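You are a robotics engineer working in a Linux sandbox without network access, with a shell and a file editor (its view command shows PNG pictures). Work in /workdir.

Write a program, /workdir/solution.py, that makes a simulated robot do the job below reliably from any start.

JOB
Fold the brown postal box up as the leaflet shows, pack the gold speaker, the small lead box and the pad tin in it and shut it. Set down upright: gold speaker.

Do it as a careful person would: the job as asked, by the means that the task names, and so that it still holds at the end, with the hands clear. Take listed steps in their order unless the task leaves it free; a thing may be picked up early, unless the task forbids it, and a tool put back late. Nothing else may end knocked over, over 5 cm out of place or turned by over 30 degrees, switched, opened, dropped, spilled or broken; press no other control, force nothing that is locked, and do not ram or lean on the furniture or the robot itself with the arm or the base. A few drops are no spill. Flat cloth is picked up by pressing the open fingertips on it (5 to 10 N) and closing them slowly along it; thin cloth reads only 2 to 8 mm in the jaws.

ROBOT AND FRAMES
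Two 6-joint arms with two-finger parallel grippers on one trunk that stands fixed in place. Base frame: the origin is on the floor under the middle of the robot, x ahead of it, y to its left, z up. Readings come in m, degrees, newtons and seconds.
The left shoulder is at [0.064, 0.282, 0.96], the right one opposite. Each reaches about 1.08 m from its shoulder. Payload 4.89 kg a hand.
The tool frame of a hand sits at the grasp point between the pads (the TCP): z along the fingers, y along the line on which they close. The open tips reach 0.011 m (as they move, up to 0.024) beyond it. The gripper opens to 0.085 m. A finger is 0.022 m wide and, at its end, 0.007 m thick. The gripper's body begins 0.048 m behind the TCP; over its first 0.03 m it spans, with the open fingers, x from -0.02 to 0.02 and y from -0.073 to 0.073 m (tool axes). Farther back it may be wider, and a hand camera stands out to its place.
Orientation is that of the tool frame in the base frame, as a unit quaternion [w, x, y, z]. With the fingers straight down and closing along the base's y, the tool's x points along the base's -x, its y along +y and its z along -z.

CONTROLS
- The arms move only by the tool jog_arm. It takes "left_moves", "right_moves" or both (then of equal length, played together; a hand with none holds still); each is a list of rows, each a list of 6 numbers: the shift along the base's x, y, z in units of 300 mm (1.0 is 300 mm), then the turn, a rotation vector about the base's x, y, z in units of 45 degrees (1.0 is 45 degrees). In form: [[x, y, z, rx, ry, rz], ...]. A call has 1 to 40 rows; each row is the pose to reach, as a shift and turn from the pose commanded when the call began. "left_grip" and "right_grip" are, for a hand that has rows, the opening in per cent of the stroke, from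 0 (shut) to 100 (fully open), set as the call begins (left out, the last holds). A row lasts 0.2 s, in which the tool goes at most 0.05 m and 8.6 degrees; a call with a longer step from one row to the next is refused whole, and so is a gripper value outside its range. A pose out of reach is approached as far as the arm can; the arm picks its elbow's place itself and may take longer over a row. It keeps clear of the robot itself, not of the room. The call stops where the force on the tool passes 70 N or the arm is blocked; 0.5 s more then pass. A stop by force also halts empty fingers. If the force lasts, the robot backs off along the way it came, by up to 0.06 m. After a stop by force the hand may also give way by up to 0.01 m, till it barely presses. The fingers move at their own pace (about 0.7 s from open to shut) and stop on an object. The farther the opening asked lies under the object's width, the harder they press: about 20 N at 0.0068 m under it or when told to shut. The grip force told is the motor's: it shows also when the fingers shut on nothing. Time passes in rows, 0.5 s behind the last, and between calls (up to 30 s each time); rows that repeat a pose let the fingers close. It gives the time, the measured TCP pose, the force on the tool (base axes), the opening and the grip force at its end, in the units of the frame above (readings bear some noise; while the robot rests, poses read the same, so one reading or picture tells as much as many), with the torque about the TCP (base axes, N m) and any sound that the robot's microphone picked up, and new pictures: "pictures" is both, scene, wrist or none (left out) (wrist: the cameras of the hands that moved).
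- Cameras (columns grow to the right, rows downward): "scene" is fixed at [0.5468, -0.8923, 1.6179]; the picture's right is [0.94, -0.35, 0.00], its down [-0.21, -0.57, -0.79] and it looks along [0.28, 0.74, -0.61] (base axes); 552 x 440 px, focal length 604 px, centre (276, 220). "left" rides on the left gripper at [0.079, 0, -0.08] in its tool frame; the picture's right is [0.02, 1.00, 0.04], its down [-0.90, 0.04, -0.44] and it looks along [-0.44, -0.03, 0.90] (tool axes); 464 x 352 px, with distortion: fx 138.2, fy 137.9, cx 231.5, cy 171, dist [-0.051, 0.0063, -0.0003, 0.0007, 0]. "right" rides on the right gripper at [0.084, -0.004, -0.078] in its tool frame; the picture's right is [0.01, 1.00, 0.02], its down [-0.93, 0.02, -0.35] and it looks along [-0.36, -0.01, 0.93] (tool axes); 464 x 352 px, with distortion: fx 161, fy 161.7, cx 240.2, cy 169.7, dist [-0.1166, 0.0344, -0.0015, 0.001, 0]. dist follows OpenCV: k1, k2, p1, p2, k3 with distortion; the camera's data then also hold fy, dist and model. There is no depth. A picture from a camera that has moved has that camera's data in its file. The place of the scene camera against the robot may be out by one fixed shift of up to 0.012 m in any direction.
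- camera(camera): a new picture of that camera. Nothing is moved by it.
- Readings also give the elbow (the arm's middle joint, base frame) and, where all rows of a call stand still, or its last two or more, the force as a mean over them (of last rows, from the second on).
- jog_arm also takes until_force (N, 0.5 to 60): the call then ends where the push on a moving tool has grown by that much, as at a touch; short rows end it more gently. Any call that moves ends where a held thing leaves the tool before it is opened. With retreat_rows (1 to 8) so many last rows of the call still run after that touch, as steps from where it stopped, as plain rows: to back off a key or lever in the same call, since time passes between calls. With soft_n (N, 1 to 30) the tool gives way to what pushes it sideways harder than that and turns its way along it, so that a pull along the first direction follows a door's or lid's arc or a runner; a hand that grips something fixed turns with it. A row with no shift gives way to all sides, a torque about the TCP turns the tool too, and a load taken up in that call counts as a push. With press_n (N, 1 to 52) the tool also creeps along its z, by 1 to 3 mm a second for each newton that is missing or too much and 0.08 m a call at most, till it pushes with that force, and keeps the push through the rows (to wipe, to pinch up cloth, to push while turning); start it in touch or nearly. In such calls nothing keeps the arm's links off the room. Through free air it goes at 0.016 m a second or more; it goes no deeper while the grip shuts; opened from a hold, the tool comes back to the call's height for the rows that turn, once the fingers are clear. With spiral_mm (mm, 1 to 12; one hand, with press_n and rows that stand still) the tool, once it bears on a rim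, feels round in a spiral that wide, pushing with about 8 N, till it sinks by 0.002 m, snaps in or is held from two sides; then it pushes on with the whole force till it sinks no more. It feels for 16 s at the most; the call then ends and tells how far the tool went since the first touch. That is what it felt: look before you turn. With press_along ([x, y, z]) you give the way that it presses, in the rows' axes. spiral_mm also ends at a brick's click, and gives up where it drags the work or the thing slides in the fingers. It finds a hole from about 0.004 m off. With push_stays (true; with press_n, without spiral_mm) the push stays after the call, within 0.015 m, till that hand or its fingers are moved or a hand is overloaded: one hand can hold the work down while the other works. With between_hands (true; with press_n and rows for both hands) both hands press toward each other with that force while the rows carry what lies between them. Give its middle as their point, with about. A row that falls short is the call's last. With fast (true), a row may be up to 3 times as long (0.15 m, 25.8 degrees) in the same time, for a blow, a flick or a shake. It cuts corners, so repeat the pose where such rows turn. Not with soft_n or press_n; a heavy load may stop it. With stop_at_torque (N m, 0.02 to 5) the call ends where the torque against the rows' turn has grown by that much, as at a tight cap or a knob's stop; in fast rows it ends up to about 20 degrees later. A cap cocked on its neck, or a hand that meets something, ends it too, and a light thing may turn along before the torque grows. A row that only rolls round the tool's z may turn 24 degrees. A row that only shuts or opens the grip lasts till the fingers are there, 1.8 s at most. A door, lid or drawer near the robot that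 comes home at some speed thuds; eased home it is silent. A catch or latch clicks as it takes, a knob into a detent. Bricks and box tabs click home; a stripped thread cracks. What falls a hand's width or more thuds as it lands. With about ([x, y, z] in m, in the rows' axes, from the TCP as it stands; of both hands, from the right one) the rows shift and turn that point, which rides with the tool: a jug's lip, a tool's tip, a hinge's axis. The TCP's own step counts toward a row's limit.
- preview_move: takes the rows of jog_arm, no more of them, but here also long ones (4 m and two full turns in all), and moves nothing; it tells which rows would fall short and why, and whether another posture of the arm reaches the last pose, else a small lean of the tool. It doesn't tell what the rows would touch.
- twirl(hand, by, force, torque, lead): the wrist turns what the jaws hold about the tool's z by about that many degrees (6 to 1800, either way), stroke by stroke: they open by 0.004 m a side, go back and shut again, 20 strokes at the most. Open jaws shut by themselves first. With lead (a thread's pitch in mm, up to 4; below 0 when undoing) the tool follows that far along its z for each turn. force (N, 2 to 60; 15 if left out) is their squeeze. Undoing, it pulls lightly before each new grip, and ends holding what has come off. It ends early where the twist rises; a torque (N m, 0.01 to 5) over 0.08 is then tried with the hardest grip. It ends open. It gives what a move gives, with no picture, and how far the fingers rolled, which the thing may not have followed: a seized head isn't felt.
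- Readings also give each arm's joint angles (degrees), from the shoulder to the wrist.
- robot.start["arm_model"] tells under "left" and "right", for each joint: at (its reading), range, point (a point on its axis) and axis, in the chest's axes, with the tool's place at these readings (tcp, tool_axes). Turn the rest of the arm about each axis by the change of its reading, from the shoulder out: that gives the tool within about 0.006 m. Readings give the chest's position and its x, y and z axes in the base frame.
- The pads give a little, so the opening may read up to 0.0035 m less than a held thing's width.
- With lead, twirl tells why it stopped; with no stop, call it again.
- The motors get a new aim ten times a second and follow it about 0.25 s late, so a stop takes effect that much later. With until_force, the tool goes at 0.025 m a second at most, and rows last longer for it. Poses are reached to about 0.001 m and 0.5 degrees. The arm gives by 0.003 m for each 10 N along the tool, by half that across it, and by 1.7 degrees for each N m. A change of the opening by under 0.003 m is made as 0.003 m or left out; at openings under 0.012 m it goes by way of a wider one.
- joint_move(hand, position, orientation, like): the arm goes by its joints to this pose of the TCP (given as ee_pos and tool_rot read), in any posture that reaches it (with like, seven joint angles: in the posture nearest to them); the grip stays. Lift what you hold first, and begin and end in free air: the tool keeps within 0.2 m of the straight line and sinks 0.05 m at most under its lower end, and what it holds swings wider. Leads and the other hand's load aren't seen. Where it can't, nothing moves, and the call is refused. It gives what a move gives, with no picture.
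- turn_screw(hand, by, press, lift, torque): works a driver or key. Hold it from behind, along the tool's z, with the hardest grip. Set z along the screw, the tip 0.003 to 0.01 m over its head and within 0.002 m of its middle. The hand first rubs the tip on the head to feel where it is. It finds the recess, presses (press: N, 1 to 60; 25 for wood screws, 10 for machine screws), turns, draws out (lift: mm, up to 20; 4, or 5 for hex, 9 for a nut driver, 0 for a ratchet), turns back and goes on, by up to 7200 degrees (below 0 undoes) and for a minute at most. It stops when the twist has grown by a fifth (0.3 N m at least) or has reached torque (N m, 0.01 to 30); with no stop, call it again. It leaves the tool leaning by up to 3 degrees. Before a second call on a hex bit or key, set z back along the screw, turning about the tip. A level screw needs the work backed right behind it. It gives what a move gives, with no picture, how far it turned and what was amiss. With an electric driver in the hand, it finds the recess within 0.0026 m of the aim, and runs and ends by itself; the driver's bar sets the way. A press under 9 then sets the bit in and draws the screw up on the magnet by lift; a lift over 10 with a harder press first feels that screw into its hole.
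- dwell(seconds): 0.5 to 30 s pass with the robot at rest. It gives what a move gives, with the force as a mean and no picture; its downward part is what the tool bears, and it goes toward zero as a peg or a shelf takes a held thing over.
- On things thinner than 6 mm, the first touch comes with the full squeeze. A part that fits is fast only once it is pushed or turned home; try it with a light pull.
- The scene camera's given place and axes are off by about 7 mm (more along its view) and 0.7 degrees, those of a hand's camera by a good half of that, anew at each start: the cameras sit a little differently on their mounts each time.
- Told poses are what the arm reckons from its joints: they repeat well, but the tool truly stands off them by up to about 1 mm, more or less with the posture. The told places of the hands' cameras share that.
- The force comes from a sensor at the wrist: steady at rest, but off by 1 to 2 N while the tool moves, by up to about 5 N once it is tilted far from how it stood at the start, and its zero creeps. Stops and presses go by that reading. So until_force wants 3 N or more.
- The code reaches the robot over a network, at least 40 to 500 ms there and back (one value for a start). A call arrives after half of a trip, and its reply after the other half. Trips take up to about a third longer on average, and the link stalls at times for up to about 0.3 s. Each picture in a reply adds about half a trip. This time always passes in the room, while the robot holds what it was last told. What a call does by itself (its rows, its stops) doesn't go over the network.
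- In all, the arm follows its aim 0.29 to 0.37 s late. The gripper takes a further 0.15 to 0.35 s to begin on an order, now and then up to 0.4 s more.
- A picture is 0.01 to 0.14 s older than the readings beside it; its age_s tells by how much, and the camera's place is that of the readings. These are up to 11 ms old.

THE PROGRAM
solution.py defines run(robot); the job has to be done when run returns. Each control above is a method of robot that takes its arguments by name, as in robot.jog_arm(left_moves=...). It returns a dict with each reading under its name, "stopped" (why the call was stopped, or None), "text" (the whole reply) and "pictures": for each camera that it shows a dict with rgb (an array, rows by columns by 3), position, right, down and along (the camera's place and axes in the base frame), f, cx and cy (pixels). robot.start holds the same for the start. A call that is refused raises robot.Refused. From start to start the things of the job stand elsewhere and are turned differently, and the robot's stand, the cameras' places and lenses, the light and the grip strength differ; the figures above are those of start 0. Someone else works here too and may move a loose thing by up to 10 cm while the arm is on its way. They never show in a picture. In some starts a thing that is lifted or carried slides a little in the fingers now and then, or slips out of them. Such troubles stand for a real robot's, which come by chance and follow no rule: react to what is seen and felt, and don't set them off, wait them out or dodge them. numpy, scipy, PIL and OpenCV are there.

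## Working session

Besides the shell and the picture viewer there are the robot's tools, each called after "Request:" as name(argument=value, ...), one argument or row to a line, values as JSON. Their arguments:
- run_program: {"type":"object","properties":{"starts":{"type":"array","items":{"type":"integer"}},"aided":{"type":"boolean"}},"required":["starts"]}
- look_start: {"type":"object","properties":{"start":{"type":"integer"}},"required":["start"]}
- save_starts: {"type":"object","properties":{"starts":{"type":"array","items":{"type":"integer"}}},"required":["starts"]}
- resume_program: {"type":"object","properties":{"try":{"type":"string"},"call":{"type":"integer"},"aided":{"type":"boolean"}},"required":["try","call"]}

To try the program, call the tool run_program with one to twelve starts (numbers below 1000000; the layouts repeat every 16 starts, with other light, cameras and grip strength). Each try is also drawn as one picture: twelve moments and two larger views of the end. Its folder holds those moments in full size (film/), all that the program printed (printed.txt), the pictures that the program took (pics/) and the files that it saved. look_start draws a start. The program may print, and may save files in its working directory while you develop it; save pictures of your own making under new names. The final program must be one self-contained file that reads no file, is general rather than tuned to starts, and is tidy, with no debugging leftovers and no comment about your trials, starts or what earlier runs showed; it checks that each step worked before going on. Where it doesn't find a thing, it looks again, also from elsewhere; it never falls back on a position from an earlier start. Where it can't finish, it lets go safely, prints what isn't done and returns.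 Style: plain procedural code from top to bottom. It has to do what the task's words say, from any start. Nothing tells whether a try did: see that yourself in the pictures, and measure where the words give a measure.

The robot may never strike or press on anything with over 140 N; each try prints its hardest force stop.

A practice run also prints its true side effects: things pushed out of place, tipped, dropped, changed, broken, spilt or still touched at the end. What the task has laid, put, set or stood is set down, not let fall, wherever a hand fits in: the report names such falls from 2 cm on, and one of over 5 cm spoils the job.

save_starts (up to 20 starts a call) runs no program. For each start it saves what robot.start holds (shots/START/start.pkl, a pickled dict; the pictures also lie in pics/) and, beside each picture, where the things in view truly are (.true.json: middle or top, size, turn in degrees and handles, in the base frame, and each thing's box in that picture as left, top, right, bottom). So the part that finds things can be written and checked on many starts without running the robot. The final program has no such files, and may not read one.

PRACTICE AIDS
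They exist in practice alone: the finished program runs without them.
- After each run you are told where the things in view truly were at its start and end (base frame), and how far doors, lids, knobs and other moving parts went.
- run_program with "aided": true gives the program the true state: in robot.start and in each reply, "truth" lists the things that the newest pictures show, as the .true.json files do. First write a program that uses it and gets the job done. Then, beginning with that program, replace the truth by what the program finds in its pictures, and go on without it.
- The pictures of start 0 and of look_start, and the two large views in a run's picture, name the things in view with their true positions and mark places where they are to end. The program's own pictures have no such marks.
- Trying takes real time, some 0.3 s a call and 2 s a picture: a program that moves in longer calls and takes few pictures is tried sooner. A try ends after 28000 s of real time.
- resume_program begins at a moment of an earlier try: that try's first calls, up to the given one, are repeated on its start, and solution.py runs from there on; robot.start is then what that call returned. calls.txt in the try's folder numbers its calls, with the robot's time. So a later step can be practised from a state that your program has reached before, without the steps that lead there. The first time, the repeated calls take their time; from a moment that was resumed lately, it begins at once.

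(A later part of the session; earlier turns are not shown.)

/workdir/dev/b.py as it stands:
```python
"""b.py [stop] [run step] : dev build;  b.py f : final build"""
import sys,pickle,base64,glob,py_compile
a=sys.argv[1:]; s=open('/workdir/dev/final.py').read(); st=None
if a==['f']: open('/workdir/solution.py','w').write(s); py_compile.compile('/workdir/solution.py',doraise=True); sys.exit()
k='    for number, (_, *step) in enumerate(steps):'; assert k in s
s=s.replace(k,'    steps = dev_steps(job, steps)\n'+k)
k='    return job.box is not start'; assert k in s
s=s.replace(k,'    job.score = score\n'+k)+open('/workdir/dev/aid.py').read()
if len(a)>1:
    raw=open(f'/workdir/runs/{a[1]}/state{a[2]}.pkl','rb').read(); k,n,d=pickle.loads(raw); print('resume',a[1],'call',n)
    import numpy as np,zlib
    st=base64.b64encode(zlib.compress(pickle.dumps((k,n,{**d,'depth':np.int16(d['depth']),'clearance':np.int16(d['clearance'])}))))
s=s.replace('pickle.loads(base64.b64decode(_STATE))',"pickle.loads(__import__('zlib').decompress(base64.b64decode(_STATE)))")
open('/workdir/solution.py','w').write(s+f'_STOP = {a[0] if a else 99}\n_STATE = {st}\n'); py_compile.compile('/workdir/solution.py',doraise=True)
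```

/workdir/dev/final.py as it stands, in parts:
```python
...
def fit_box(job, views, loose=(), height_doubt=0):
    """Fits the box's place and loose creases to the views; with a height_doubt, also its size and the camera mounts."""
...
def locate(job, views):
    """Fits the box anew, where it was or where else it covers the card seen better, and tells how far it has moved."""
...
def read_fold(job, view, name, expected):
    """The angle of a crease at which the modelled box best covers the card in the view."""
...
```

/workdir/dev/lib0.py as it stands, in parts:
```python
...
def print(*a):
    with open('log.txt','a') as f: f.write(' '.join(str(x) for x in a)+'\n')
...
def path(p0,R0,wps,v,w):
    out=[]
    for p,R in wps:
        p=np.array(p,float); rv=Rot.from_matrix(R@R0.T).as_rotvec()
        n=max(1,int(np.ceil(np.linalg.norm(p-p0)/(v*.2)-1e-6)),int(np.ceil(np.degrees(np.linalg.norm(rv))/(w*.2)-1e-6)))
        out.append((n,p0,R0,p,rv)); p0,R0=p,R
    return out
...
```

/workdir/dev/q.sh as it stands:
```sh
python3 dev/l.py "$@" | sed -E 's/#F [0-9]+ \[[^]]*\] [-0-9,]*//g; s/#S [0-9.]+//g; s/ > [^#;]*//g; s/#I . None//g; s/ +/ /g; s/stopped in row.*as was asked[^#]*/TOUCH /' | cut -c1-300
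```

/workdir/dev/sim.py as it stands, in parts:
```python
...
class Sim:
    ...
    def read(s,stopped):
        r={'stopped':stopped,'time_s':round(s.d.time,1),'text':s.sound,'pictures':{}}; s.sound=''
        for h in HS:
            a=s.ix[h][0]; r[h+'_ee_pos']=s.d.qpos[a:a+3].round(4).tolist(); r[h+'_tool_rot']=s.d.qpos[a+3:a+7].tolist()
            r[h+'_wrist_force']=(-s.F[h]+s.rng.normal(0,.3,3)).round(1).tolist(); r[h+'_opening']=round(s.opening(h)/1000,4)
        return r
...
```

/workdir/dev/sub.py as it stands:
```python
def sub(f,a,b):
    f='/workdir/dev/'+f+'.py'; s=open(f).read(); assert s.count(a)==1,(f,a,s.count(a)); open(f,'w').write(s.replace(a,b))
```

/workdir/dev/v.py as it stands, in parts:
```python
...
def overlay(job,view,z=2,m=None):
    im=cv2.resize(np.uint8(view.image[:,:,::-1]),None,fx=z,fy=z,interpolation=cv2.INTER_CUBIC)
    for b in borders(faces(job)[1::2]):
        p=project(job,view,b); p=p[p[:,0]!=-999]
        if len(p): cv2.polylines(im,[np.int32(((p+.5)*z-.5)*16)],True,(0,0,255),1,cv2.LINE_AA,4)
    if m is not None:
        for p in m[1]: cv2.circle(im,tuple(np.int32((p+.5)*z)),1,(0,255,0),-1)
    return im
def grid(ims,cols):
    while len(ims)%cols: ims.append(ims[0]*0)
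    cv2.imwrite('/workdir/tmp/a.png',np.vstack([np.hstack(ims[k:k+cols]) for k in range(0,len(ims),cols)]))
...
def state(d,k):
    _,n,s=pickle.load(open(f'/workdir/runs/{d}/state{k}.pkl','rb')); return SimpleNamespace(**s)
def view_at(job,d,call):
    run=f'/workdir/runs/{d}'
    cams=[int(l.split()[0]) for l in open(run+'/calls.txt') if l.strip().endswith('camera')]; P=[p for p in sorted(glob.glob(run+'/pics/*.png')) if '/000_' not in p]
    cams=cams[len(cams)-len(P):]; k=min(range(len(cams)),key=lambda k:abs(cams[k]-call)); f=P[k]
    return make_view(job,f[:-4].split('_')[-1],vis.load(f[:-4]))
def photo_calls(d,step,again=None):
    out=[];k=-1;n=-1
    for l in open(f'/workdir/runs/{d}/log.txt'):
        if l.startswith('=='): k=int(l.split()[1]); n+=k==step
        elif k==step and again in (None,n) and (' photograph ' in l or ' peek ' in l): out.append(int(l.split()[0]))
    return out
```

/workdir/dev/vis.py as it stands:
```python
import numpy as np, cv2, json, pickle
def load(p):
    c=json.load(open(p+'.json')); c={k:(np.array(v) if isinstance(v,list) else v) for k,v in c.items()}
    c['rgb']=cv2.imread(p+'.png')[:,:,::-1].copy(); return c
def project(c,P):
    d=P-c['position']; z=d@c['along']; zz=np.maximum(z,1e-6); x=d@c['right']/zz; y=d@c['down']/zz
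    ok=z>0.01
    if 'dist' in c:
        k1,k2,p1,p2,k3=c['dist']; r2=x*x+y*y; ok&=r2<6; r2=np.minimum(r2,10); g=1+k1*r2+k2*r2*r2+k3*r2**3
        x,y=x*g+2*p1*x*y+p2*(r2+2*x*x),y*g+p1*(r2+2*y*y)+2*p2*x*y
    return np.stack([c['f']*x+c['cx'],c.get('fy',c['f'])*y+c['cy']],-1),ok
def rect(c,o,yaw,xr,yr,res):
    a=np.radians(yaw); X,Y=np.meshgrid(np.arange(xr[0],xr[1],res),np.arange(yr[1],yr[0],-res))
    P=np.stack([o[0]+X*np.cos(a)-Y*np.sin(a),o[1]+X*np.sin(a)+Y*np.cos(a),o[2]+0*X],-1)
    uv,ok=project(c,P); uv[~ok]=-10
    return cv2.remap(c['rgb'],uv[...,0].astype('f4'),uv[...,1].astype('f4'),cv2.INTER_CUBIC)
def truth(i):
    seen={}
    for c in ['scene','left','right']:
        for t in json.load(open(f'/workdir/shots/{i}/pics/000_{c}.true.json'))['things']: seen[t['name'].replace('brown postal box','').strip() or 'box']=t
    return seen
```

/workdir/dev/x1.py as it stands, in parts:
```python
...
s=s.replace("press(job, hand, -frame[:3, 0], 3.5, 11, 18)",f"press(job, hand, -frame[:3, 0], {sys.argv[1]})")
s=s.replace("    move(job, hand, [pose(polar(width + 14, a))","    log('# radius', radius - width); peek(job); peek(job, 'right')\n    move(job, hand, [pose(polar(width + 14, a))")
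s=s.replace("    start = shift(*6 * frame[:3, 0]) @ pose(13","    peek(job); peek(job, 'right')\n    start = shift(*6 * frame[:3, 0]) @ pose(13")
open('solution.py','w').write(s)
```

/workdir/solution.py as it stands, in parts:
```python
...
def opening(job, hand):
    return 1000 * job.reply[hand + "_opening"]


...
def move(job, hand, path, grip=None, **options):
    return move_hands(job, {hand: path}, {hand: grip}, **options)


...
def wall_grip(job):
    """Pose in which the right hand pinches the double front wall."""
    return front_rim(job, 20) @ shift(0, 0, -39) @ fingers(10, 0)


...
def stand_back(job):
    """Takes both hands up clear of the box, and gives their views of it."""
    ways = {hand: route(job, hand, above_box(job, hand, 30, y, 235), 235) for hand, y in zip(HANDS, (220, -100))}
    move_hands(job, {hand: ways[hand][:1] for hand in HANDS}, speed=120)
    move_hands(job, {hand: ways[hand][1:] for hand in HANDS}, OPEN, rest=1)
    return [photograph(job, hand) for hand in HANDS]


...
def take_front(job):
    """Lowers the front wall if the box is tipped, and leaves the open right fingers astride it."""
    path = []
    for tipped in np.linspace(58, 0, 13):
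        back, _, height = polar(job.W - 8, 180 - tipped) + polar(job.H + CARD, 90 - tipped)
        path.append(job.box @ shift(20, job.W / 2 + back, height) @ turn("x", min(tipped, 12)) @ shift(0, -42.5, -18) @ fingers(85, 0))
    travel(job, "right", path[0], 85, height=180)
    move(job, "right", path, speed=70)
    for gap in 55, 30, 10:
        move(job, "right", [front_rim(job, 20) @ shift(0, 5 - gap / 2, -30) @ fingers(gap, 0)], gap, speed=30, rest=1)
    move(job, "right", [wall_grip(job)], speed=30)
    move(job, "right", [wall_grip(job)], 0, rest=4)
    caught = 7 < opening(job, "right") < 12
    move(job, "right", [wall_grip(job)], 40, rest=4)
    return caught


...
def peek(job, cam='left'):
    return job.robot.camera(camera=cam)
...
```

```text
truly, at the start (base frame, m): brown postal box middle [0.532, 0.164, 0.743], turned -98.0 degrees; gold speaker middle [0.593, -0.158, 0.771], turned 11.0 degrees; brown postal box inside top [0.534, 0.164, 0.744], turned -98.0 degrees; small lead box middle [0.516, -0.132, 0.76], turned -90.0 degrees; pad tin middle [0.421, -0.122, 0.756], turned 178.0 degrees; brown postal box left side middle [0.552, 0.298, 0.743], turned to -0.0 degrees (shut 90.0, open 0.0); brown postal box left back ear middle [0.637, 0.285, 0.743], turned to 0.0 degrees (shut 90.0, open 0.0); brown postal box back wall middle [0.621, 0.151, 0.743], turned to -0.0 degrees (shut 90.0, open 0.0); brown postal box left front ear middle [0.465, 0.311, 0.743], turned to -0.0 degrees (shut 90.0, open 0.0); brown postal box left lid wing middle [0.725, 0.26, 0.743], turned to 0.0 degrees (shut 90.0, open 0.0); brown postal box front wall middle [0.443, 0.177, 0.743], turned to -0.0 degrees (shut 90.0, open 0.0); brown postal box lid middle [0.705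, 0.139, 0.743], turned to -0.0 degrees (shut 90.0, open 0.0); brown postal box wall top middle [0.411, 0.182, 0.743], turned to -0.0 degrees (shut 90.0, open 0.0); spray bottle middle [0.591, -0.387, 0.876], turned 109.0 degrees; brown postal box inner wall middle [0.378, 0.187, 0.743], turned to -0.0 degrees (shut 90.0, open 0.0); brown postal box right side middle [0.513, 0.03, 0.743], turned to -0.0 degrees (shut 90.0, open 0.0)
truly, at the end (base frame, m): brown postal box wall top middle [0.572, 0.112, 0.802], turned to 88.0 degrees (shut 90.0, open 0.0); brown postal box lid middle [0.571, 0.176, 0.8], turned to 94.0 degrees (shut 90.0, open 0.0); brown postal box front wall middle [0.572, 0.109, 0.773], turned to 89.5 degrees (shut 90.0, open 0.0); brown postal box inner wall middle [0.572, 0.116, 0.773], turned to 91.3 degrees (shut 90.0, open 0.0); brown postal box lid flap middle [0.572, 0.121, 0.773], turned to 85.8 degrees (shut 90.0, open 0.0); brown postal box right side middle [0.677, 0.171, 0.772], turned to 89.7 degrees (shut 90.0, open 0.0); brown postal box back wall middle [0.57, 0.23, 0.772], turned to 88.0 degrees (shut 90.0, open 0.0); brown postal box left side middle [0.466, 0.167, 0.772], turned to 89.7 degrees (shut 90.0, open 0.0); order tray middle [0.502, -0.145, 0.747], turned -91.0 degrees; postal box leaflet middle [0.94, 0.191, 0.874], turned -88.0 degrees
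truly, parts that move: brown postal box left side turns from 90 (shut) to 0 (open) degrees: -0 at the start, -0 to 159 on the way, 89.7 at the end; brown postal box left back ear turns from 90 (shut) to 0 (open) degrees: 0 at the start, -71 to 152.8 on the way, 89.5 at the end; brown postal box back wall turns from 90 (shut) to 0 (open) degrees: -0 at the start, -0.8 to 90.5 on the way, 88 at the end; brown postal box left front ear turns from 90 (shut) to 0 (open) degrees: -0 at the start, -71 to 153.3 on the way, 89.6 at the end; brown postal box left lid wing turns from 90 (shut) to 0 (open) degrees: 0 at the start, 0 to 172 on the way, 95.2 at the end; brown postal box front wall turns from 90 (shut) to 0 (open) degrees: -0 at the start, -0.7 to 90.5 on the way, 89.5 at the end; brown postal box lid turns from 90 (shut) to 0 (open) degrees: -0 at the start, -0 to 94.1 on the way, 94 at the end; brown postal box wall top turns from 90 (shut) to 0 (open) degrees: -0 at the start, -0.4 to 94.9 on the way, 88 at the end
Not done: shut the lid

start 132: the program ran to its end; ended at 678 s after 317 calls; force stops 0; side effects: none; picture: runs/063_start132/film.png
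truly, at the start (base frame, m): brown postal box middle [0.503, 0.137, 0.748], turned -81.0 degrees; gold speaker middle [0.526, -0.134, 0.777], turned -94.0 degrees; brown postal box inside top [0.505, 0.137, 0.75], turned -81.0 degrees; small lead box middle [0.477, -0.213, 0.766], turned -127.0 degrees; pad tin middle [0.455, -0.267, 0.762], turned -150.0 degrees; spray bottle middle [0.687, -0.329, 0.881], turned -142.0 degrees; order tray middle [0.492, -0.196, 0.753], turned -20.0 degrees; brown postal box back wall middle [0.603, 0.153, 0.748], turned to -0.0 degrees (shut 90.0, open 0.0); brown postal box left side middle [0.483, 0.265, 0.748], turned to -0.0 degrees (shut 90.0, open 0.0); brown postal box left back ear middle [0.576, 0.28, 0.748], turned to 0.0 degrees (shut 90.0, open 0.0); brown postal box front wall middle [0.404, 0.121, 0.748], turned to -0.0 degrees (shut 90.0, open 0.0); brown postal box right side middle [0.524, 0.008, 0.748], turned to -0.0 degrees (shut 90.0, open 0.0); brown postal box right back ear middle [0.618, 0.024, 0.748], turned to 0.0 degrees (shut 90.0, open 0.0); brown postal box lid middle [0.697, 0.168, 0.748], turned to -0.0 degrees (shut 90.0, open 0.0); brown postal box wall top middle [0.369, 0.115, 0.748], turned to -0.0 degrees (shut 90.0, open 0.0); brown postal box left front ear middle [0.389, 0.25, 0.748], turned to -0.0 degrees (shut 90.0, open 0.0)
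truly, at the end (base frame, m): brown postal box wall top middle [0.57, 0.15, 0.812], turned to 88.6 degrees (shut 90.0, open 0.0); brown postal box lid middle [0.572, 0.222, 0.81], turned to 93.3 degrees (shut 90.0, open 0.0); brown postal box front wall middle [0.57, 0.146, 0.78], turned to 89.6 degrees (shut 90.0, open 0.0); brown postal box inner wall middle [0.57, 0.154, 0.781], turned to 90.8 degrees (shut 90.0, open 0.0); brown postal box lid flap middle [0.57, 0.158, 0.781], turned to 86.7 degrees (shut 90.0, open 0.0); brown postal box right side middle [0.671, 0.212, 0.78], turned to 89.5 degrees (shut 90.0, open 0.0); brown postal box left lid wing middle [0.481, 0.223, 0.787], turned to 95.4 degrees (shut 90.0, open 0.0); brown postal box back wall middle [0.575, 0.285, 0.78], turned to 88.2 degrees (shut 90.0, open 0.0); brown postal box left side middle [0.474, 0.219, 0.78], turned to 89.5 degrees (shut 90.0, open 0.0); brown postal box left back ear middle [0.506, 0.283, 0.78], turned to 89.5 degrees (shut 90.0, open 0.0); postal box leaflet middle [0.936, 0.12, 0.879], turned -82.0 degrees; order tray middle [0.492, -0.197, 0.753], turned -20.0 degrees
truly, parts that move: brown postal box back wall turns from 90 (shut) to 0 (open) degrees: -0 at the start, -1.1 to 90.4 on the way, 88.2 at the end; brown postal box left side turns from 90 (shut) to 0 (open) degrees: -0 at the start, -0 to 159.6 on the way, 89.5 at the end; brown postal box left back ear turns from 90 (shut) to 0 (open) degrees: 0 at the start, -72.5 to 155.5 on the way, 89.5 at the end; brown postal box front wall turns from 90 (shut) to 0 (open) degrees: -0 at the start, -0.8 to 90.4 on the way, 89.6 at the end; brown postal box right side turns from 90 (shut) to 0 (open) degrees: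 -0 at the start, -0 to 158.9 on the way, 89.5 at the end; brown postal box right back ear turns from 90 (shut) to 0 (open) degrees: 0 at the start, -70.2 to 154.6 on the way, 89.5 at the end; brown postal box lid turns from 90 (shut) to 0 (open) degrees: -0 at the start, -0.1 to 93.3 on the way, 93.3 at the end; brown postal box wall top turns from 90 (shut) to 0 (open) degrees: -0 at the start, -0.2 to 94.3 on the way, 88.6 at the end

start 136: the program ran to its end; ended at 798 s after 325 calls; force stops 0; side effects: none; picture: runs/063_start136/film.png
truly, at the start (base frame, m): brown postal box middle [0.692, 0.125, 0.75], turned -83.0 degrees; gold speaker middle [0.824, -0.157, 0.778], turned -170.0 degrees; brown postal box inside top [0.694, 0.125, 0.752], turned -83.0 degrees; small lead box middle [0.974, -0.098, 0.768], turned 101.0 degrees; pad tin middle [0.876, -0.127, 0.765], turned 27.0 degrees; brown postal box left front ear middle [0.582, 0.245, 0.75], turned to -0.0 degrees (shut 90.0, open 0.0); brown postal box left side middle [0.677, 0.257, 0.75], turned to -0.0 degrees (shut 90.0, open 0.0); brown postal box front wall middle [0.595, 0.114, 0.75], turned to -0.0 degrees (shut 90.0, open 0.0); brown postal box wall top middle [0.562, 0.11, 0.75], turned to -0.0 degrees (shut 90.0, open 0.0); brown postal box inner wall middle [0.53, 0.106, 0.75], turned to -0.0 degrees (shut 90.0, open 0.0); brown postal box left back ear middle [0.769, 0.267, 0.75], turned to 0.0 degrees (shut 90.0, open 0.0); brown postal box back wall middle [0.789, 0.137, 0.75], turned to -0.0 degrees (shut 90.0, open 0.0); brown postal box right front ear middle [0.613, -0.017, 0.75], turned to -0.0 degrees (shut 90.0, open 0.0); brown postal box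 right side middle [0.708, -0.006, 0.75], turned to -0.0 degrees (shut 90.0, open 0.0); brown postal box left lid wing middle [0.869, 0.266, 0.75], turned to 0.0 degrees (shut 90.0, open 0.0); brown postal box lid middle [0.88, 0.147, 0.75], turned to -0.0 degrees (shut 90.0, open 0.0)
truly, at the end (base frame, m): brown postal box wall top middle [0.649, 0.095, 0.81], turned to 89.4 degrees (shut 90.0, open 0.0); brown postal box lid middle [0.651, 0.166, 0.807], turned to 94.9 degrees (shut 90.0, open 0.0); brown postal box front wall middle [0.649, 0.091, 0.78], turned to 89.5 degrees (shut 90.0, open 0.0); brown postal box inner wall middle [0.649, 0.099, 0.781], turned to 89.9 degrees (shut 90.0, open 0.0); brown postal box lid flap middle [0.649, 0.103, 0.778], turned to 84.9 degrees (shut 90.0, open 0.0); brown postal box right side middle [0.753, 0.156, 0.78], turned to 89.8 degrees (shut 90.0, open 0.0); brown postal box back wall middle [0.653, 0.227, 0.78], turned to 88.1 degrees (shut 90.0, open 0.0); brown postal box left side middle [0.549, 0.162, 0.78], turned to 89.8 degrees (shut 90.0, open 0.0); order tray middle [0.902, -0.13, 0.754], turned 100.0 degrees
truly, parts that move: brown postal box left front ear turns from 90 (shut) to 0 (open) degrees: -0 at the start, -69.3 to 153.7 on the way, 89.6 at the end; brown postal box left side turns from 90 (shut) to 0 (open) degrees: -0 at the start, -0.1 to 158.4 on the way, 89.8 at the end; brown postal box front wall turns from 90 (shut) to 0 (open) degrees: -0 at the start, -0.5 to 90.4 on the way, 89.5 at the end; brown postal box wall top turns from 90 (shut) to 0 (open) degrees: -0 at the start, -0.2 to 96.9 on the way, 89.4 at the end; brown postal box inner wall turns from 90 (shut) to 0 (open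) degrees: -0 at the start, -0 to 108.7 on the way, 89.9 at the end; brown postal box left back ear turns from 90 (shut) to 0 (open) degrees: 0 at the start, -69 to 152.4 on the way, 89.5 at the end; brown postal box back wall turns from 90 (shut) to 0 (open) degrees: -0 at the start, -1.7 to 90.5 on the way, 88.1 at the end; brown postal box right front ear turns from 90 (shut) to 0 (open) degrees: -0 at the start, -67.5 to 152.5 on the way, 89.6 at the end

start 137: the program ran to its end; ended at 765 s after 317 calls; force stops 0; side effects: none; picture: runs/063_start137/film.png
truly, at the start (base frame, m): brown postal box middle [0.786, 0.164, 0.739], turned -10.0 degrees; gold speaker middle [0.879, -0.179, 0.767], turned -98.0 degrees; brown postal box inside top [0.786, 0.166, 0.741], turned -10.0 degrees; small lead box middle [0.933, -0.116, 0.757], turned -118.0 degrees; pad tin middle [0.983, -0.054, 0.753], turned 111.0 degrees; brown postal box left back ear middle [0.676, 0.276, 0.739], turned to 0.0 degrees (shut 90.0, open 0.0); brown postal box left side middle [0.66, 0.186, 0.739], turned to -0.0 degrees (shut 90.0, open 0.0); brown postal box left lid wing middle [0.704, 0.369, 0.739], turned to 0.0 degrees (shut 90.0, open 0.0); brown postal box left front ear middle [0.645, 0.095, 0.739], turned to -0.0 degrees (shut 90.0, open 0.0); brown postal box back wall middle [0.802, 0.258, 0.739], turned to -0.0 degrees (shut 90.0, open 0.0); brown postal box lid middle [0.817, 0.347, 0.739], turned to -0.0 degrees (shut 90.0, open 0.0); spray bottle middle [0.828, -0.432, 0.873], turned -143.0 degrees; brown postal box inner wall middle [0.759, 0.007, 0.739], turned to 0.0 degrees (shut 90.0, open 0.0); brown postal box lid flap middle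 [0.831, 0.431, 0.739], turned to -0.0 degrees (shut 90.0, open 0.0); brown postal box front wall middle [0.77, 0.071, 0.739], turned to -0.0 degrees (shut 90.0, open 0.0); brown postal box wall top middle [0.765, 0.038, 0.739], turned to 0.0 degrees (shut 90.0, open 0.0)
truly, at the end (base frame, m): brown postal box wall top middle [0.725, 0.078, 0.798], turned to 87.2 degrees (shut 90.0, open 0.0); brown postal box lid middle [0.726, 0.147, 0.797], turned to 92.9 degrees (shut 90.0, open 0.0); brown postal box front wall middle [0.725, 0.074, 0.769], turned to 89.5 degrees (shut 90.0, open 0.0); brown postal box lid flap middle [0.726, 0.086, 0.77], turned to 87.0 degrees (shut 90.0, open 0.0); brown postal box inner wall middle [0.725, 0.082, 0.769], turned to 92.1 degrees (shut 90.0, open 0.0); brown postal box right side middle [0.824, 0.139, 0.769], turned to 89.5 degrees (shut 90.0, open 0.0); brown postal box back wall middle [0.727, 0.207, 0.769], turned to 88.3 degrees (shut 90.0, open 0.0); brown postal box left side middle [0.628, 0.141, 0.769], turned to 89.5 degrees (shut 90.0, open 0.0); order tray middle [0.939, -0.14, 0.744], turned 141.0 degrees
truly, parts that move: brown postal box left back ear turns from 90 (shut) to 0 (open) degrees: 0 at the start, -69.9 to 153 on the way, 89.5 at the end; brown postal box left side turns from 90 (shut) to 0 (open) degrees: -0 at the start, -0 to 158.6 on the way, 89.5 at the end; brown postal box left lid wing turns from 90 (shut) to 0 (open) degrees: 0 at the start, 0 to 172 on the way, 96.5 at the end; brown postal box left front ear turns from 90 (shut) to 0 (open) degrees: -0 at the start, -70.3 to 151.8 on the way, 89.6 at the end; brown postal box back wall turns from 90 (shut) to 0 (open) degrees: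 -0 at the start, -1 to 90.5 on the way, 88.3 at the end; brown postal box lid turns from 90 (shut) to 0 (open) degrees: -0 at the start, -0 to 92.9 on the way, 92.9 at the end; brown postal box inner wall turns from 90 (shut) to 0 (open) degrees: 0 at the start, 0 to 121.2 on the way, 92.1 at the end; brown postal box lid flap turns from 90 (shut) to 0 (open) degrees: -0 at the start, -20.5 to 107.5 on the way, 87 at the end

start 140: the program ran to its end; ended at 730 s after 330 calls; force stops 0; side effects: none; picture: runs/063_start140/film.png
truly, at the start (base frame, m): brown postal box middle [0.417, 0.247, 0.732], turned -96.0 degrees; gold speaker middle [0.583, -0.041, 0.76], turned -23.0 degrees; brown postal box inside top [0.419, 0.247, 0.733], turned -96.0 degrees; small lead box middle [0.484, -0.028, 0.75], turned -69.0 degrees; pad tin middle [0.433, -0.064, 0.747], turned -59.0 degrees; brown postal box left back ear middle [0.518, 0.359, 0.732], turned to 0.0 degrees (shut 90.0, open 0.0); order tray middle [0.499, -0.04, 0.737], turned -71.0 degrees; brown postal box left lid wing middle [0.61, 0.337, 0.732], turned to 0.0 degrees (shut 90.0, open 0.0); brown postal box back wall middle [0.509, 0.237, 0.732], turned to -0.0 degrees (shut 90.0, open 0.0); brown postal box lid middle [0.595, 0.228, 0.732], turned to -0.0 degrees (shut 90.0, open 0.0); brown postal box left side middle [0.43, 0.369, 0.732], turned to -0.0 degrees (shut 90.0, open 0.0); brown postal box lid flap middle [0.677, 0.219, 0.732], turned to -0.0 degrees (shut 90.0, open 0.0); brown postal box left front ear middle [0.343, 0.378, 0.732], turned to -0.0 degrees (shut 90.0, open 0.0); brown postal box right back ear middle [0.492, 0.116, 0.732], turned to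 0.0 degrees (shut 90.0, open 0.0); brown postal box right lid wing middle [0.586, 0.118, 0.732], turned to 0.0 degrees (shut 90.0, open 0.0); brown postal box front wall middle [0.326, 0.257, 0.732], turned to -0.0 degrees (shut 90.0, open 0.0)
truly, at the end (base frame, m): brown postal box wall top middle [0.531, 0.246, 0.791], turned to 89.8 degrees (shut 90.0, open 0.0); brown postal box lid middle [0.534, 0.312, 0.788], turned to 94.9 degrees (shut 90.0, open 0.0); brown postal box front wall middle [0.53, 0.243, 0.762], turned to 89.5 degrees (shut 90.0, open 0.0); brown postal box inner wall middle [0.531, 0.25, 0.762], turned to 89.5 degrees (shut 90.0, open 0.0); brown postal box lid flap middle [0.531, 0.254, 0.76], turned to 84.9 degrees (shut 90.0, open 0.0); brown postal box right side middle [0.626, 0.301, 0.762], turned to 89.8 degrees (shut 90.0, open 0.0); brown postal box left lid wing middle [0.447, 0.315, 0.766], turned to 95.5 degrees (shut 90.0, open 0.0); brown postal box back wall middle [0.536, 0.369, 0.762], turned to 88.1 degrees (shut 90.0, open 0.0); brown postal box left side middle [0.44, 0.31, 0.762], turned to 89.8 degrees (shut 90.0, open 0.0); order tray middle [0.499, -0.041, 0.737], turned -71.0 degrees; postal box leaflet middle [0.898, 0.344, 0.863], turned -101.0 degrees
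truly, parts that move: brown postal box left back ear turns from 90 (shut) to 0 (open) degrees: 0 at the start, -70.8 to 152.5 on the way, 89.5 at the end; brown postal box left lid wing turns from 90 (shut) to 0 (open) degrees: 0 at the start, 0 to 172 on the way, 95.5 at the end; brown postal box back wall turns from 90 (shut) to 0 (open) degrees: -0 at the start, -1.1 to 90.5 on the way, 88.1 at the end; brown postal box lid turns from 90 (shut) to 0 (open) degrees: -0 at the start, -0 to 94.9 on the way, 94.9 at the end; brown postal box left side turns from 90 (shut) to 0 (open) degrees: -0 at the start, -0 to 158.9 on the way, 89.8 at the end; brown postal box lid flap turns from 90 (shut) to 0 (open) degrees: -0 at the start, -19.1 to 110 on the way, 84.9 at the end; brown postal box left front ear turns from 90 (shut) to 0 (open) degrees: -0 at the start, -71.1 to 152.1 on the way, 89.6 at the end; brown postal box right back ear turns from 90 (shut) to 0 (open) degrees: 0 at the start, -68.6 to 153.2 on the way, 89.5 at the end

start 142: the program ran to its end; ended at 821 s after 360 calls; force stops 0; side effects: none; picture: runs/063_start142/film.png
truly, at the start (base frame, m): brown postal box middle [0.379, 0.193, 0.743], turned -85.0 degrees; brown postal box inside top [0.38, 0.193, 0.744], turned -85.0 degrees; small lead box middle [0.386, -0.154, 0.76], turned 2.0 degrees; pad tin middle [0.439, -0.115, 0.757], turned 21.0 degrees; postal box leaflet middle [0.865, 0.26, 0.874], turned -86.0 degrees; brown postal box lid flap middle [0.634, 0.214, 0.743], turned to -0.0 degrees (shut 90.0, open 0.0); brown postal box left lid wing middle [0.547, 0.325, 0.743], turned to 0.0 degrees (shut 90.0, open 0.0); brown postal box lid middle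 [0.553, 0.207, 0.743], turned to -0.0 degrees (shut 90.0, open 0.0); spray bottle middle [0.877, -0.131, 0.876], turned -55.0 degrees; brown postal box left back ear middle [0.454, 0.33, 0.743], turned to 0.0 degrees (shut 90.0, open 0.0); brown postal box right lid wing middle [0.566, 0.09, 0.743], turned to 0.0 degrees (shut 90.0, open 0.0); brown postal box back wall middle [0.469, 0.2, 0.743], turned to -0.0 degrees (shut 90.0, open 0.0); order tray middle [0.383, -0.135, 0.747], turned 114.0 degrees; brown postal box right back ear middle [0.476, 0.07, 0.743], turned to 0.0 degrees (shut 90.0, open 0.0); brown postal box left side middle [0.368, 0.323, 0.743], turned to -0.0 degrees (shut 90.0, open 0.0)
truly, at the end (base frame, m): brown postal box wall top middle [0.536, 0.145, 0.802], turned to 89.5 degrees (shut 90.0, open 0.0); brown postal box lid middle [0.537, 0.209, 0.799], turned to 95.0 degrees (shut 90.0, open 0.0); brown postal box front wall middle [0.536, 0.141, 0.773], turned to 89.5 degrees (shut 90.0, open 0.0); brown postal box inner wall middle [0.536, 0.149, 0.773], turned to 89.8 degrees (shut 90.0, open 0.0); brown postal box lid flap middle [0.536, 0.153, 0.771], turned to 84.8 degrees (shut 90.0, open 0.0); brown postal box right side middle [0.638, 0.2, 0.773], turned to 89.8 degrees (shut 90.0, open 0.0); brown postal box back wall middle [0.539, 0.263, 0.773], turned to 88.1 degrees (shut 90.0, open 0.0); brown postal box left side middle [0.437, 0.204, 0.773], turned to 89.8 degrees (shut 90.0, open 0.0); postal box leaflet middle [0.865, 0.26, 0.874], turned -86.0 degrees; order tray middle [0.383, -0.135, 0.747], turned 114.0 degrees; spray bottle middle [0.877, -0.131, 0.876], turned -55.0 degrees
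truly, parts that move: brown postal box lid flap turns from 90 (shut) to 0 (open) degrees: -0 at the start, -23 to 110 on the way, 84.8 at the end; brown postal box left lid wing turns from 90 (shut) to 0 (open) degrees: 0 at the start, 0 to 172 on the way, 96 at the end; brown postal box lid turns from 90 (shut) to 0 (open) degrees: -0 at the start, -0.2 to 95 on the way, 95 at the end; brown postal box left back ear turns from 90 (shut) to 0 (open) degrees: 0 at the start, -73 to 152.5 on the way, 89.6 at the end; brown postal box right lid wing turns from 90 (shut) to 0 (open) degrees: 0 at the start, 0 to 172 on the way, 96.1 at the end; brown postal box back wall turns from 90 (shut) to 0 (open) degrees: -0 at the start, -1.4 to 90.5 on the way, 88.1 at the end; brown postal box right back ear turns from 90 (shut) to 0 (open) degrees: 0 at the start, -69.9 to 152.7 on the way, 89.6 at the end; brown postal box left side turns from 90 (shut) to 0 (open) degrees: -0 at the start, -0 to 159.6 on the way, 89.8 at the end
```

```bash
cd /workdir && cat runs/063_*/printed.txt; grep -E "AGAIN|thud|crack|REFUSED|short" runs/063_*/log.txt | cut -c1-200; grep -E "(travel|place|set_down|pick) .*held thing left" runs/063_*/log.txt | cut -c1-150
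```

```text
A move was cut short: stopped in row 1 (right hand): the held thing left the tool; the commanded pose is now the measured one
Not done: shut the lid
runs/063_start127/log.txt:== 7 stand the box on its floor call 249 AGAIN
runs/063_start129/log.txt:== 9 pack the small lead box call 303 AGAIN
runs/063_start129/log.txt:== 9 pack the small lead box call 324 AGAIN
runs/063_start130/log.txt:== 11 shut the lid call 337 AGAIN
runs/063_start130/log.txt:== 11 shut the lid call 349 AGAIN
runs/063_start130/log.txt:== 11 shut the lid call 361 AGAIN
runs/063_start142/log.txt:== 9 pack the small lead box call 298 AGAIN
runs/063_start129/log.txt:318 set_down 661.0 R e[1,0,46] stopped in row 1 (right hand): the held thing left the tool; the commanded pose is now the me
```

```bash
cd /workdir && cp dev/final.py old2/final_063.py; python3 dev/l.py 063_start130 11 11 s | cut -c1-330 | head -7; bash dev/q.sh 063_start129 9 9 s;  bash dev/q.sh 063_start142 9 9 s; bash dev/q.sh 063_start127 7 7 | head -2; python3 - <<'E'
exec(open('/workdir/dev/v.py').read())
d='063_start130'; job=state(d,11); c=photo_calls(d,11,0); print(c)
V=[view_at(job,d,k) for k in c[:4]]; print(locate(job,V[:2])); job.folds.update(back=88,lid=92,flap=88)
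grid([overlay(job,v,1) for v in V[2:]],2)
E
```

```text
##### 063_start130
== 11 shut the lid call 312 #F 228 [] 83,83,90,88,81,89,87,72,90,52,28,12,96,96 #S 0.79 #d1 #R lid 80 #F 45 [] 83,86,90,88,86,90,88,72,90,55,45,45,96,96 #S 0.20 #dinf
== 11 shut the lid call 337 AGAIN #F 100 [] 83,86,90,87,86,82,87,67,90,55,61,33,95,107 #S 0.28 #dinf #F 59 [] 83,86,89,87,86,91,88,67,90,55,63,44,89,107 #S 0.20 #dinf
== 11 shut the lid call 349 AGAIN #F 88 [] 86,86,90,86,86,82,87,62,90,55,89,41,89,107 #S 0.25 #dinf #F 77 [] 86,86,92,86,86,82,88,62,90,53,87,56,101,107 #S 0.22 #F 69 [] 86,86,89,86,86,88,88,62,90,55,87,62,96,107 #dinf
== 11 shut the lid call 361 AGAIN #F 87 [] 86,86,90,86,86,89,86,59,90,37,90,72,96,107 #S 0.44 #d2 #R lid 75 #F 58 [] 86,86,92,86,86,88,89,59,90,55,45,45,96,107 #S 0.20 #dinf

##### 063_start129
== 9 pack the small lead box call 266 #I B [ 562. -209. 746.] #I T [ 641. -176. 746.] #I B [ 564. -211. 746.] #d0 #d0
== 9 pack the small lead box call 303 AGAIN #I B [ 513. -219. 746.] #I T [ 641. -176. 746.] #I B [ 513. -218. 746.] #d1
318 set_down 661.0 R e[1,0,46] LEFT #d1
== 9 pack the small lead box call 324 AGAIN #I T [ 641. -176. 746.] #I T [ 644. -176. 746.] #I B [483. 171. 746.] #I T [ 641. -177. 746.] #I B [483. 171. 746.] #d1 #I B [483. 172. 746.]

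##### 063_start142
== 9 pack the small lead box call 261 #I B [ 387. -153. 745.] #I T [ 440. -114. 745.] #I B [ 386. -153. 745.] #d1 #d5
== 9 pack the small lead box call 298 AGAIN #I B [ 312. -157. 745.] #I T [ 440. -114. 745.] #I B [ 312. -155. 745.] #d0 #I B [479. 206. 745.]

##### 063_start127
[317, 318, 330, 331, 336, 337]
1.3834104757992238
```

View /workdir/tmp/a.png

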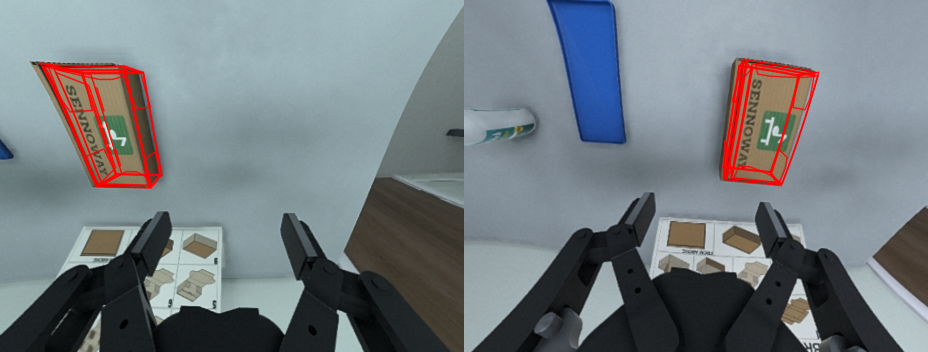

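```bash
cd /workdir && bash dev/q.sh 063_start127 7 7 | sed -n 3,5p; grep -E "^2(6[6-9]|7[0-4]) pick" runs/063_start142/log.txt | cut -c1-60; python3 - <<'E'
exec(open('/workdir/dev/v.py').read())
for p in sorted(glob.glob('/workdir/runs/06[03]_*')+glob.glob('/workdir/runs/051_*')):
    d=p.split('/')[-1]; job=state(d,11); c=photo_calls(d,11,0)
    V=[view_at(job,d,k) for k in c[:4]]; locate(job,V[:2]); job.folds.update(back=88,lid=92,flap=88); b=job.box
    a=read_fold(job,V[2],'lid',92),read_fold(job,V[2],'back',88); job.folds.update(back=88,lid=92)
    n=fit_box(job,V[2:]); print(d[9:],a,(job.box-b)[:2,3].round(),read_fold(job,V[2],'lid',92),read_fold(job,V[2],'back',88),end=' | ')
E
```

```text
== 7 stand the box on its floor call 229
233 take_front 514.7 R [0,-3,9] e[1,1,5]; R o56.7; R o30.4; R o9.3; R; R o0.0; R o40.0 #d81
244 let_go 536.6 L o85.3 R o54.9; L R
268 pick 636.2 R
269 pick 638.9 R o47.2
270 pick 641.1 R e[-1,0,-2] o44.4
271 pick 643.2 R e[-1,0,-2] o41.2
272 pick 645.3 R o38.4
81 (90, 110) [ 3. -1.] 90 100 | 82 (90, 115) [ 3. -6.] 90 90 | 84 (90, 95) [ 3. -3.] 90 100 | 86 (90, 100) [ 1. -0.] 90 100 | 87 (90, 95) [ 2. -6.] 90 95 | 88 (90, 125) [ 2. -3.] 90 125 | 90 (90, 100) [1. 1.] 90 95 | 91 (80, 85) [  1. -20.] 90 30 | 93 (90, 95) [5. 0.] 90 95 | 94 (85, 115) [ 3. -6.] 90 90 | 95 (20, 80) [  1. -15.] 5 65 | 112 (90, 100) [ 0. -0.] 90 100 | 113 (90, 95) [ 1. -2.] 90 95 | 114 (90, 100) [ 1. -2.] 90 105 | 115 (90, 95) [ 1. -1.] 90 100 | 116 (90, 90) [1. 0.] 90 90 | 117 (90, 90) [ 1. -1.] 90 90 | 118 (90, 90) [ 2. -1.] 90 90 | 119 (90, 95) [ 1. -1.] 90 95 | 120 (90, 100) [-0.  1.] 90 105 | 121 (90, 100) [ 0. -1.] 90 100 | 122 (90, 100) [-1. -0.] 90 90 | 123 (90, 90) [1. 5.] 90 95 | 124 (90, 95) [ 1. -3.] 90 95 | 125 (90, 95) [0. 1.] 90 95 | 126 (90, 100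) [-0. -6.] 90 110 | 127 (90, 95) [ 0. -1.] 90 95 | 128 (90, 95) [ 0. -1.] 90 95 | 129 (90, 95) [ 1. -0.] 90 95 | 130 (80, 90) [-1. -9.] 90 95 | 132 (90, 95) [ 1. -1.] 90 95 | 136 (90, 100) [-1.  1.] 90 100 | 137 (90, 105) [0. 0.] 90 105 | 140 (90, 95) [1. 1.] 90 95 | 142 (90, 95) [ 2. -3.] 90 95 | 
```

```bash
cd /workdir && python3 - <<'E'
import sys; sys.path.insert(0,'dev')
from sub import sub
sub('final','''    views = stand_back(job)
    if read_fold''','''    views = stand_back(job)
    fit_box(job, views)
    if read_fold''')
sub('final','''    if abs(opening(job, "right") - width) < 8:
''','''    if job.reply["right_grip_force"] > 8 and abs(opening(job, "right") - width) < 8:
''')
E
grep -hE " pick .* o[0-9.]+g" runs/06[03]_*/log.txt | sed -E 's/.* (o[0-9.]+g[0-9]+).*/\1/' | awk -Fg '{print $2}' | sort -n | uniq -c | tr '\n' ' ' | sed 's/  */ /g'
python3 dev/b.py 8 060_start116 7 && python3 - <<'E'
s=open('/workdir/solution.py').read()
s=s.replace('''    move(job, "right", path, speed=70)
''','''    peek(job)
    for k in 0, 4, 7, 10:
        move(job, "right", path[k:k + 4 - (k > 0)], speed=70); peek(job)
''').replace('''gap, speed=30, rest=1)
    move(job, "right", [wall_grip(job)], speed=30)''','''gap, speed=30, rest=1); peek(job)
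    move(job, "right", [wall_grip(job)], speed=30)''')
open('/workdir/solution.py','w').write(s)
E
```

```text
 4 3 7 4 4 5 4 6 3 7 2 8 1 9 4 11 1 12 1 13 1 14 2 15 4 16 5 17 4 18 3 19 3 20 3 21 1 22 3 24 4 25 2 26 1 27 5 28 1 29 4 30 2 31 4 32 3 34 2 35 2 36 2 37 1 38 1 39 5 40 1 43 2 44 1 45 resume 060_start116 call 226
```

Request:
resume_program(
  try="060_start116",
  call=226,
  aided=true,
)

```text
start 116: the program ran to its end; ended at 596 s after 55 calls; force stops 0; side effects: none; picture: runs/064_start116/film.png
truly, at the start (base frame, m): brown postal box middle [0.503, 0.137, 0.748], turned -81.0 degrees; gold speaker middle [0.526, -0.134, 0.777], turned -94.0 degrees; brown postal box inside top [0.505, 0.137, 0.75], turned -81.0 degrees; small lead box middle [0.477, -0.213, 0.766], turned -127.0 degrees; pad tin middle [0.455, -0.267, 0.762], turned -150.0 degrees; brown postal box back wall middle [0.603, 0.153, 0.748], turned to -0.0 degrees (shut 90.0, open 0.0); brown postal box left side middle [0.483, 0.265, 0.748], turned to -0.0 degrees (shut 90.0, open 0.0); brown postal box left back ear middle [0.576, 0.28, 0.748], turned to 0.0 degrees (shut 90.0, open 0.0); brown postal box front wall middle [0.404, 0.121, 0.748], turned to -0.0 degrees (shut 90.0, open 0.0); brown postal box right side middle [0.524, 0.008, 0.748], turned to -0.0 degrees (shut 90.0, open 0.0); brown postal box right back ear middle [0.618, 0.024, 0.748], turned to 0.0 degrees (shut 90.0, open 0.0); brown postal box lid middle [0.697, 0.168, 0.748], turned to -0.0 degrees (shut 90.0, open 0.0); spray bottle middle [0.687, -0.329, 0.881], turned -142.0 degrees; brown postal box wall top middle [0.369, 0.115, 0.748], turned to -0.0 degrees (shut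 90.0, open 0.0); brown postal box left front ear middle [0.389, 0.25, 0.748], turned to -0.0 degrees (shut 90.0, open 0.0); brown postal box right front ear middle [0.43, -0.007, 0.748], turned to -0.0 degrees (shut 90.0, open 0.0)
truly, at the end (base frame, m): brown postal box middle [0.577, 0.294, 0.748], turned 2.0 degrees; gold speaker middle [0.526, -0.134, 0.777], turned -94.0 degrees; brown postal box inside top [0.577, 0.296, 0.75], turned 2.0 degrees; brown postal box wall top middle [0.579, 0.228, 0.812], turned to 89.5 degrees (shut 90.0, open 0.0); brown postal box inner wall middle [0.579, 0.232, 0.78], turned to 89.9 degrees (shut 90.0, open 0.0); brown postal box front wall middle [0.579, 0.225, 0.78], turned to 89.6 degrees (shut 90.0, open 0.0); brown postal box lid flap middle [0.57, 0.534, 0.869], turned to 50.7 degrees (shut 90.0, open 0.0); brown postal box right side middle [0.675, 0.297, 0.78], turned to 89.4 degrees (shut 90.0, open 0.0); brown postal box left front ear middle [0.51, 0.226, 0.78], turned to 89.6 degrees (shut 90.0, open 0.0); brown postal box right back ear middle [0.644, 0.364, 0.78], turned to 84.2 degrees (shut 90.0, open 0.0); brown postal box left side middle [0.479, 0.291, 0.78], turned to 89.6 degrees (shut 90.0, open 0.0); brown postal box left back ear middle [0.506, 0.36, 0.78], turned to 84.5 degrees (shut 90.0, open 0.0); brown postal box back wall middle [0.574, 0.39, 0.764], turned to 29.9 degrees (shut 90.0, open 0.0); brown postal box lid middle [0.571, 0.473, 0.811], turned to -0.9 degrees (shut 90.0, open 0.0); brown postal box right lid wing middle [0.663, 0.468, 0.833], turned to 96.4 degrees (shut 90.0, open 0.0); brown postal box left lid wing middle [0.481, 0.462, 0.833], turned to 96.8 degrees (shut 90.0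, open 0.0)
truly, parts that move: brown postal box back wall turns from 90 (shut) to 0 (open) degrees: -0 at the start, -1.9 to 90.4 on the way, 29.9 at the end; brown postal box left side turns from 90 (shut) to 0 (open) degrees: -0 at the start, -0 to 159.3 on the way, 89.6 at the end; brown postal box left back ear turns from 90 (shut) to 0 (open) degrees: 0 at the start, -71.7 to 156.5 on the way, 84.5 at the end; brown postal box front wall turns from 90 (shut) to 0 (open) degrees: -0 at the start, -0.7 to 90.5 on the way, 89.6 at the end; brown postal box right side turns from 90 (shut) to 0 (open) degrees: -0 at the start, -0 to 159.4 on the way, 89.4 at the end; brown postal box right back ear turns from 90 (shut) to 0 (open) degrees: 0 at the start, -71.7 to 155.1 on the way, 84.2 at the end; brown postal box lid turns from 90 (shut) to 0 (open) degrees: -0 at the start, -0.9 to 5.8 on the way, -0.9 at the end; brown postal box wall top turns from 90 (shut) to 0 (open) degrees: -0 at the start, -0.2 to 93.9 on the way, 89.5 at the end
```

```bash
cd /workdir && head -22 runs/064_start116/log.txt | cut -c1-70; python3 dev/p.py 4 .7 64_116:230:0,0,300,228 232:0,0,300,228 234:0,0,300,228 236:0,0,300,228 238:0,0,300,228 240:0,0,300,228 242:0,0,300,228 244:0,0,300,228
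```

```text
== 7 stand the box on its floor call 226 
227 travel 515.9 L o85.2 r [0,2,24]
228 travel 517.8 R
229 travel 523.4 R o84.8
230 peek None box [-2,-28,-32,-1.3] 28 t92 i88 f90 rfe90 nfe90 rs90 ns
231 take_front 525.2 R
232 peek None box [-2,-29,-34,-1.3] 30 f90 t92 i88 rfe90 nfe90 rs90 ns
233 take_front 526.9 R
234 peek None box [-1,-24,-25,-1.3] 22 f90 t92 i88 rfe90 nfe90 rs90 ns
235 take_front 528.5 R
236 peek None box [-1,-18,-0,-1.3] 0 t92 f90 i88 rfe90 nfe90 rs90 lid 
237 take_front 530.1 R [0,-3,9] e[1,0,5]
238 peek None box [-1,-10,-31,-1.3] 27 t92 f90 i88 rfe90 nfe90 lid fla
239 take_front 534.2 R o54.8
240 peek None box [5,-90,-37,-4.3] 32 f90 i88 rfe90 nfe90 t92 rs89 ns9
241 take_front 536.9 R o30.0
242 peek None box [5,-90,-37,-4.3] 32 f90 i88 rfe90 nfe90 t92 rs89 ns9
243 take_front 538.5 R o10.0
244 peek None box [5,-90,-37,-4.3] 32 f90 i88 rfe90 nfe90 t92 rs89 ns9
245 take_front 539.9 R
246 take_front 542.1 R o0.0
247 take_front 544.4 R o40.0
```

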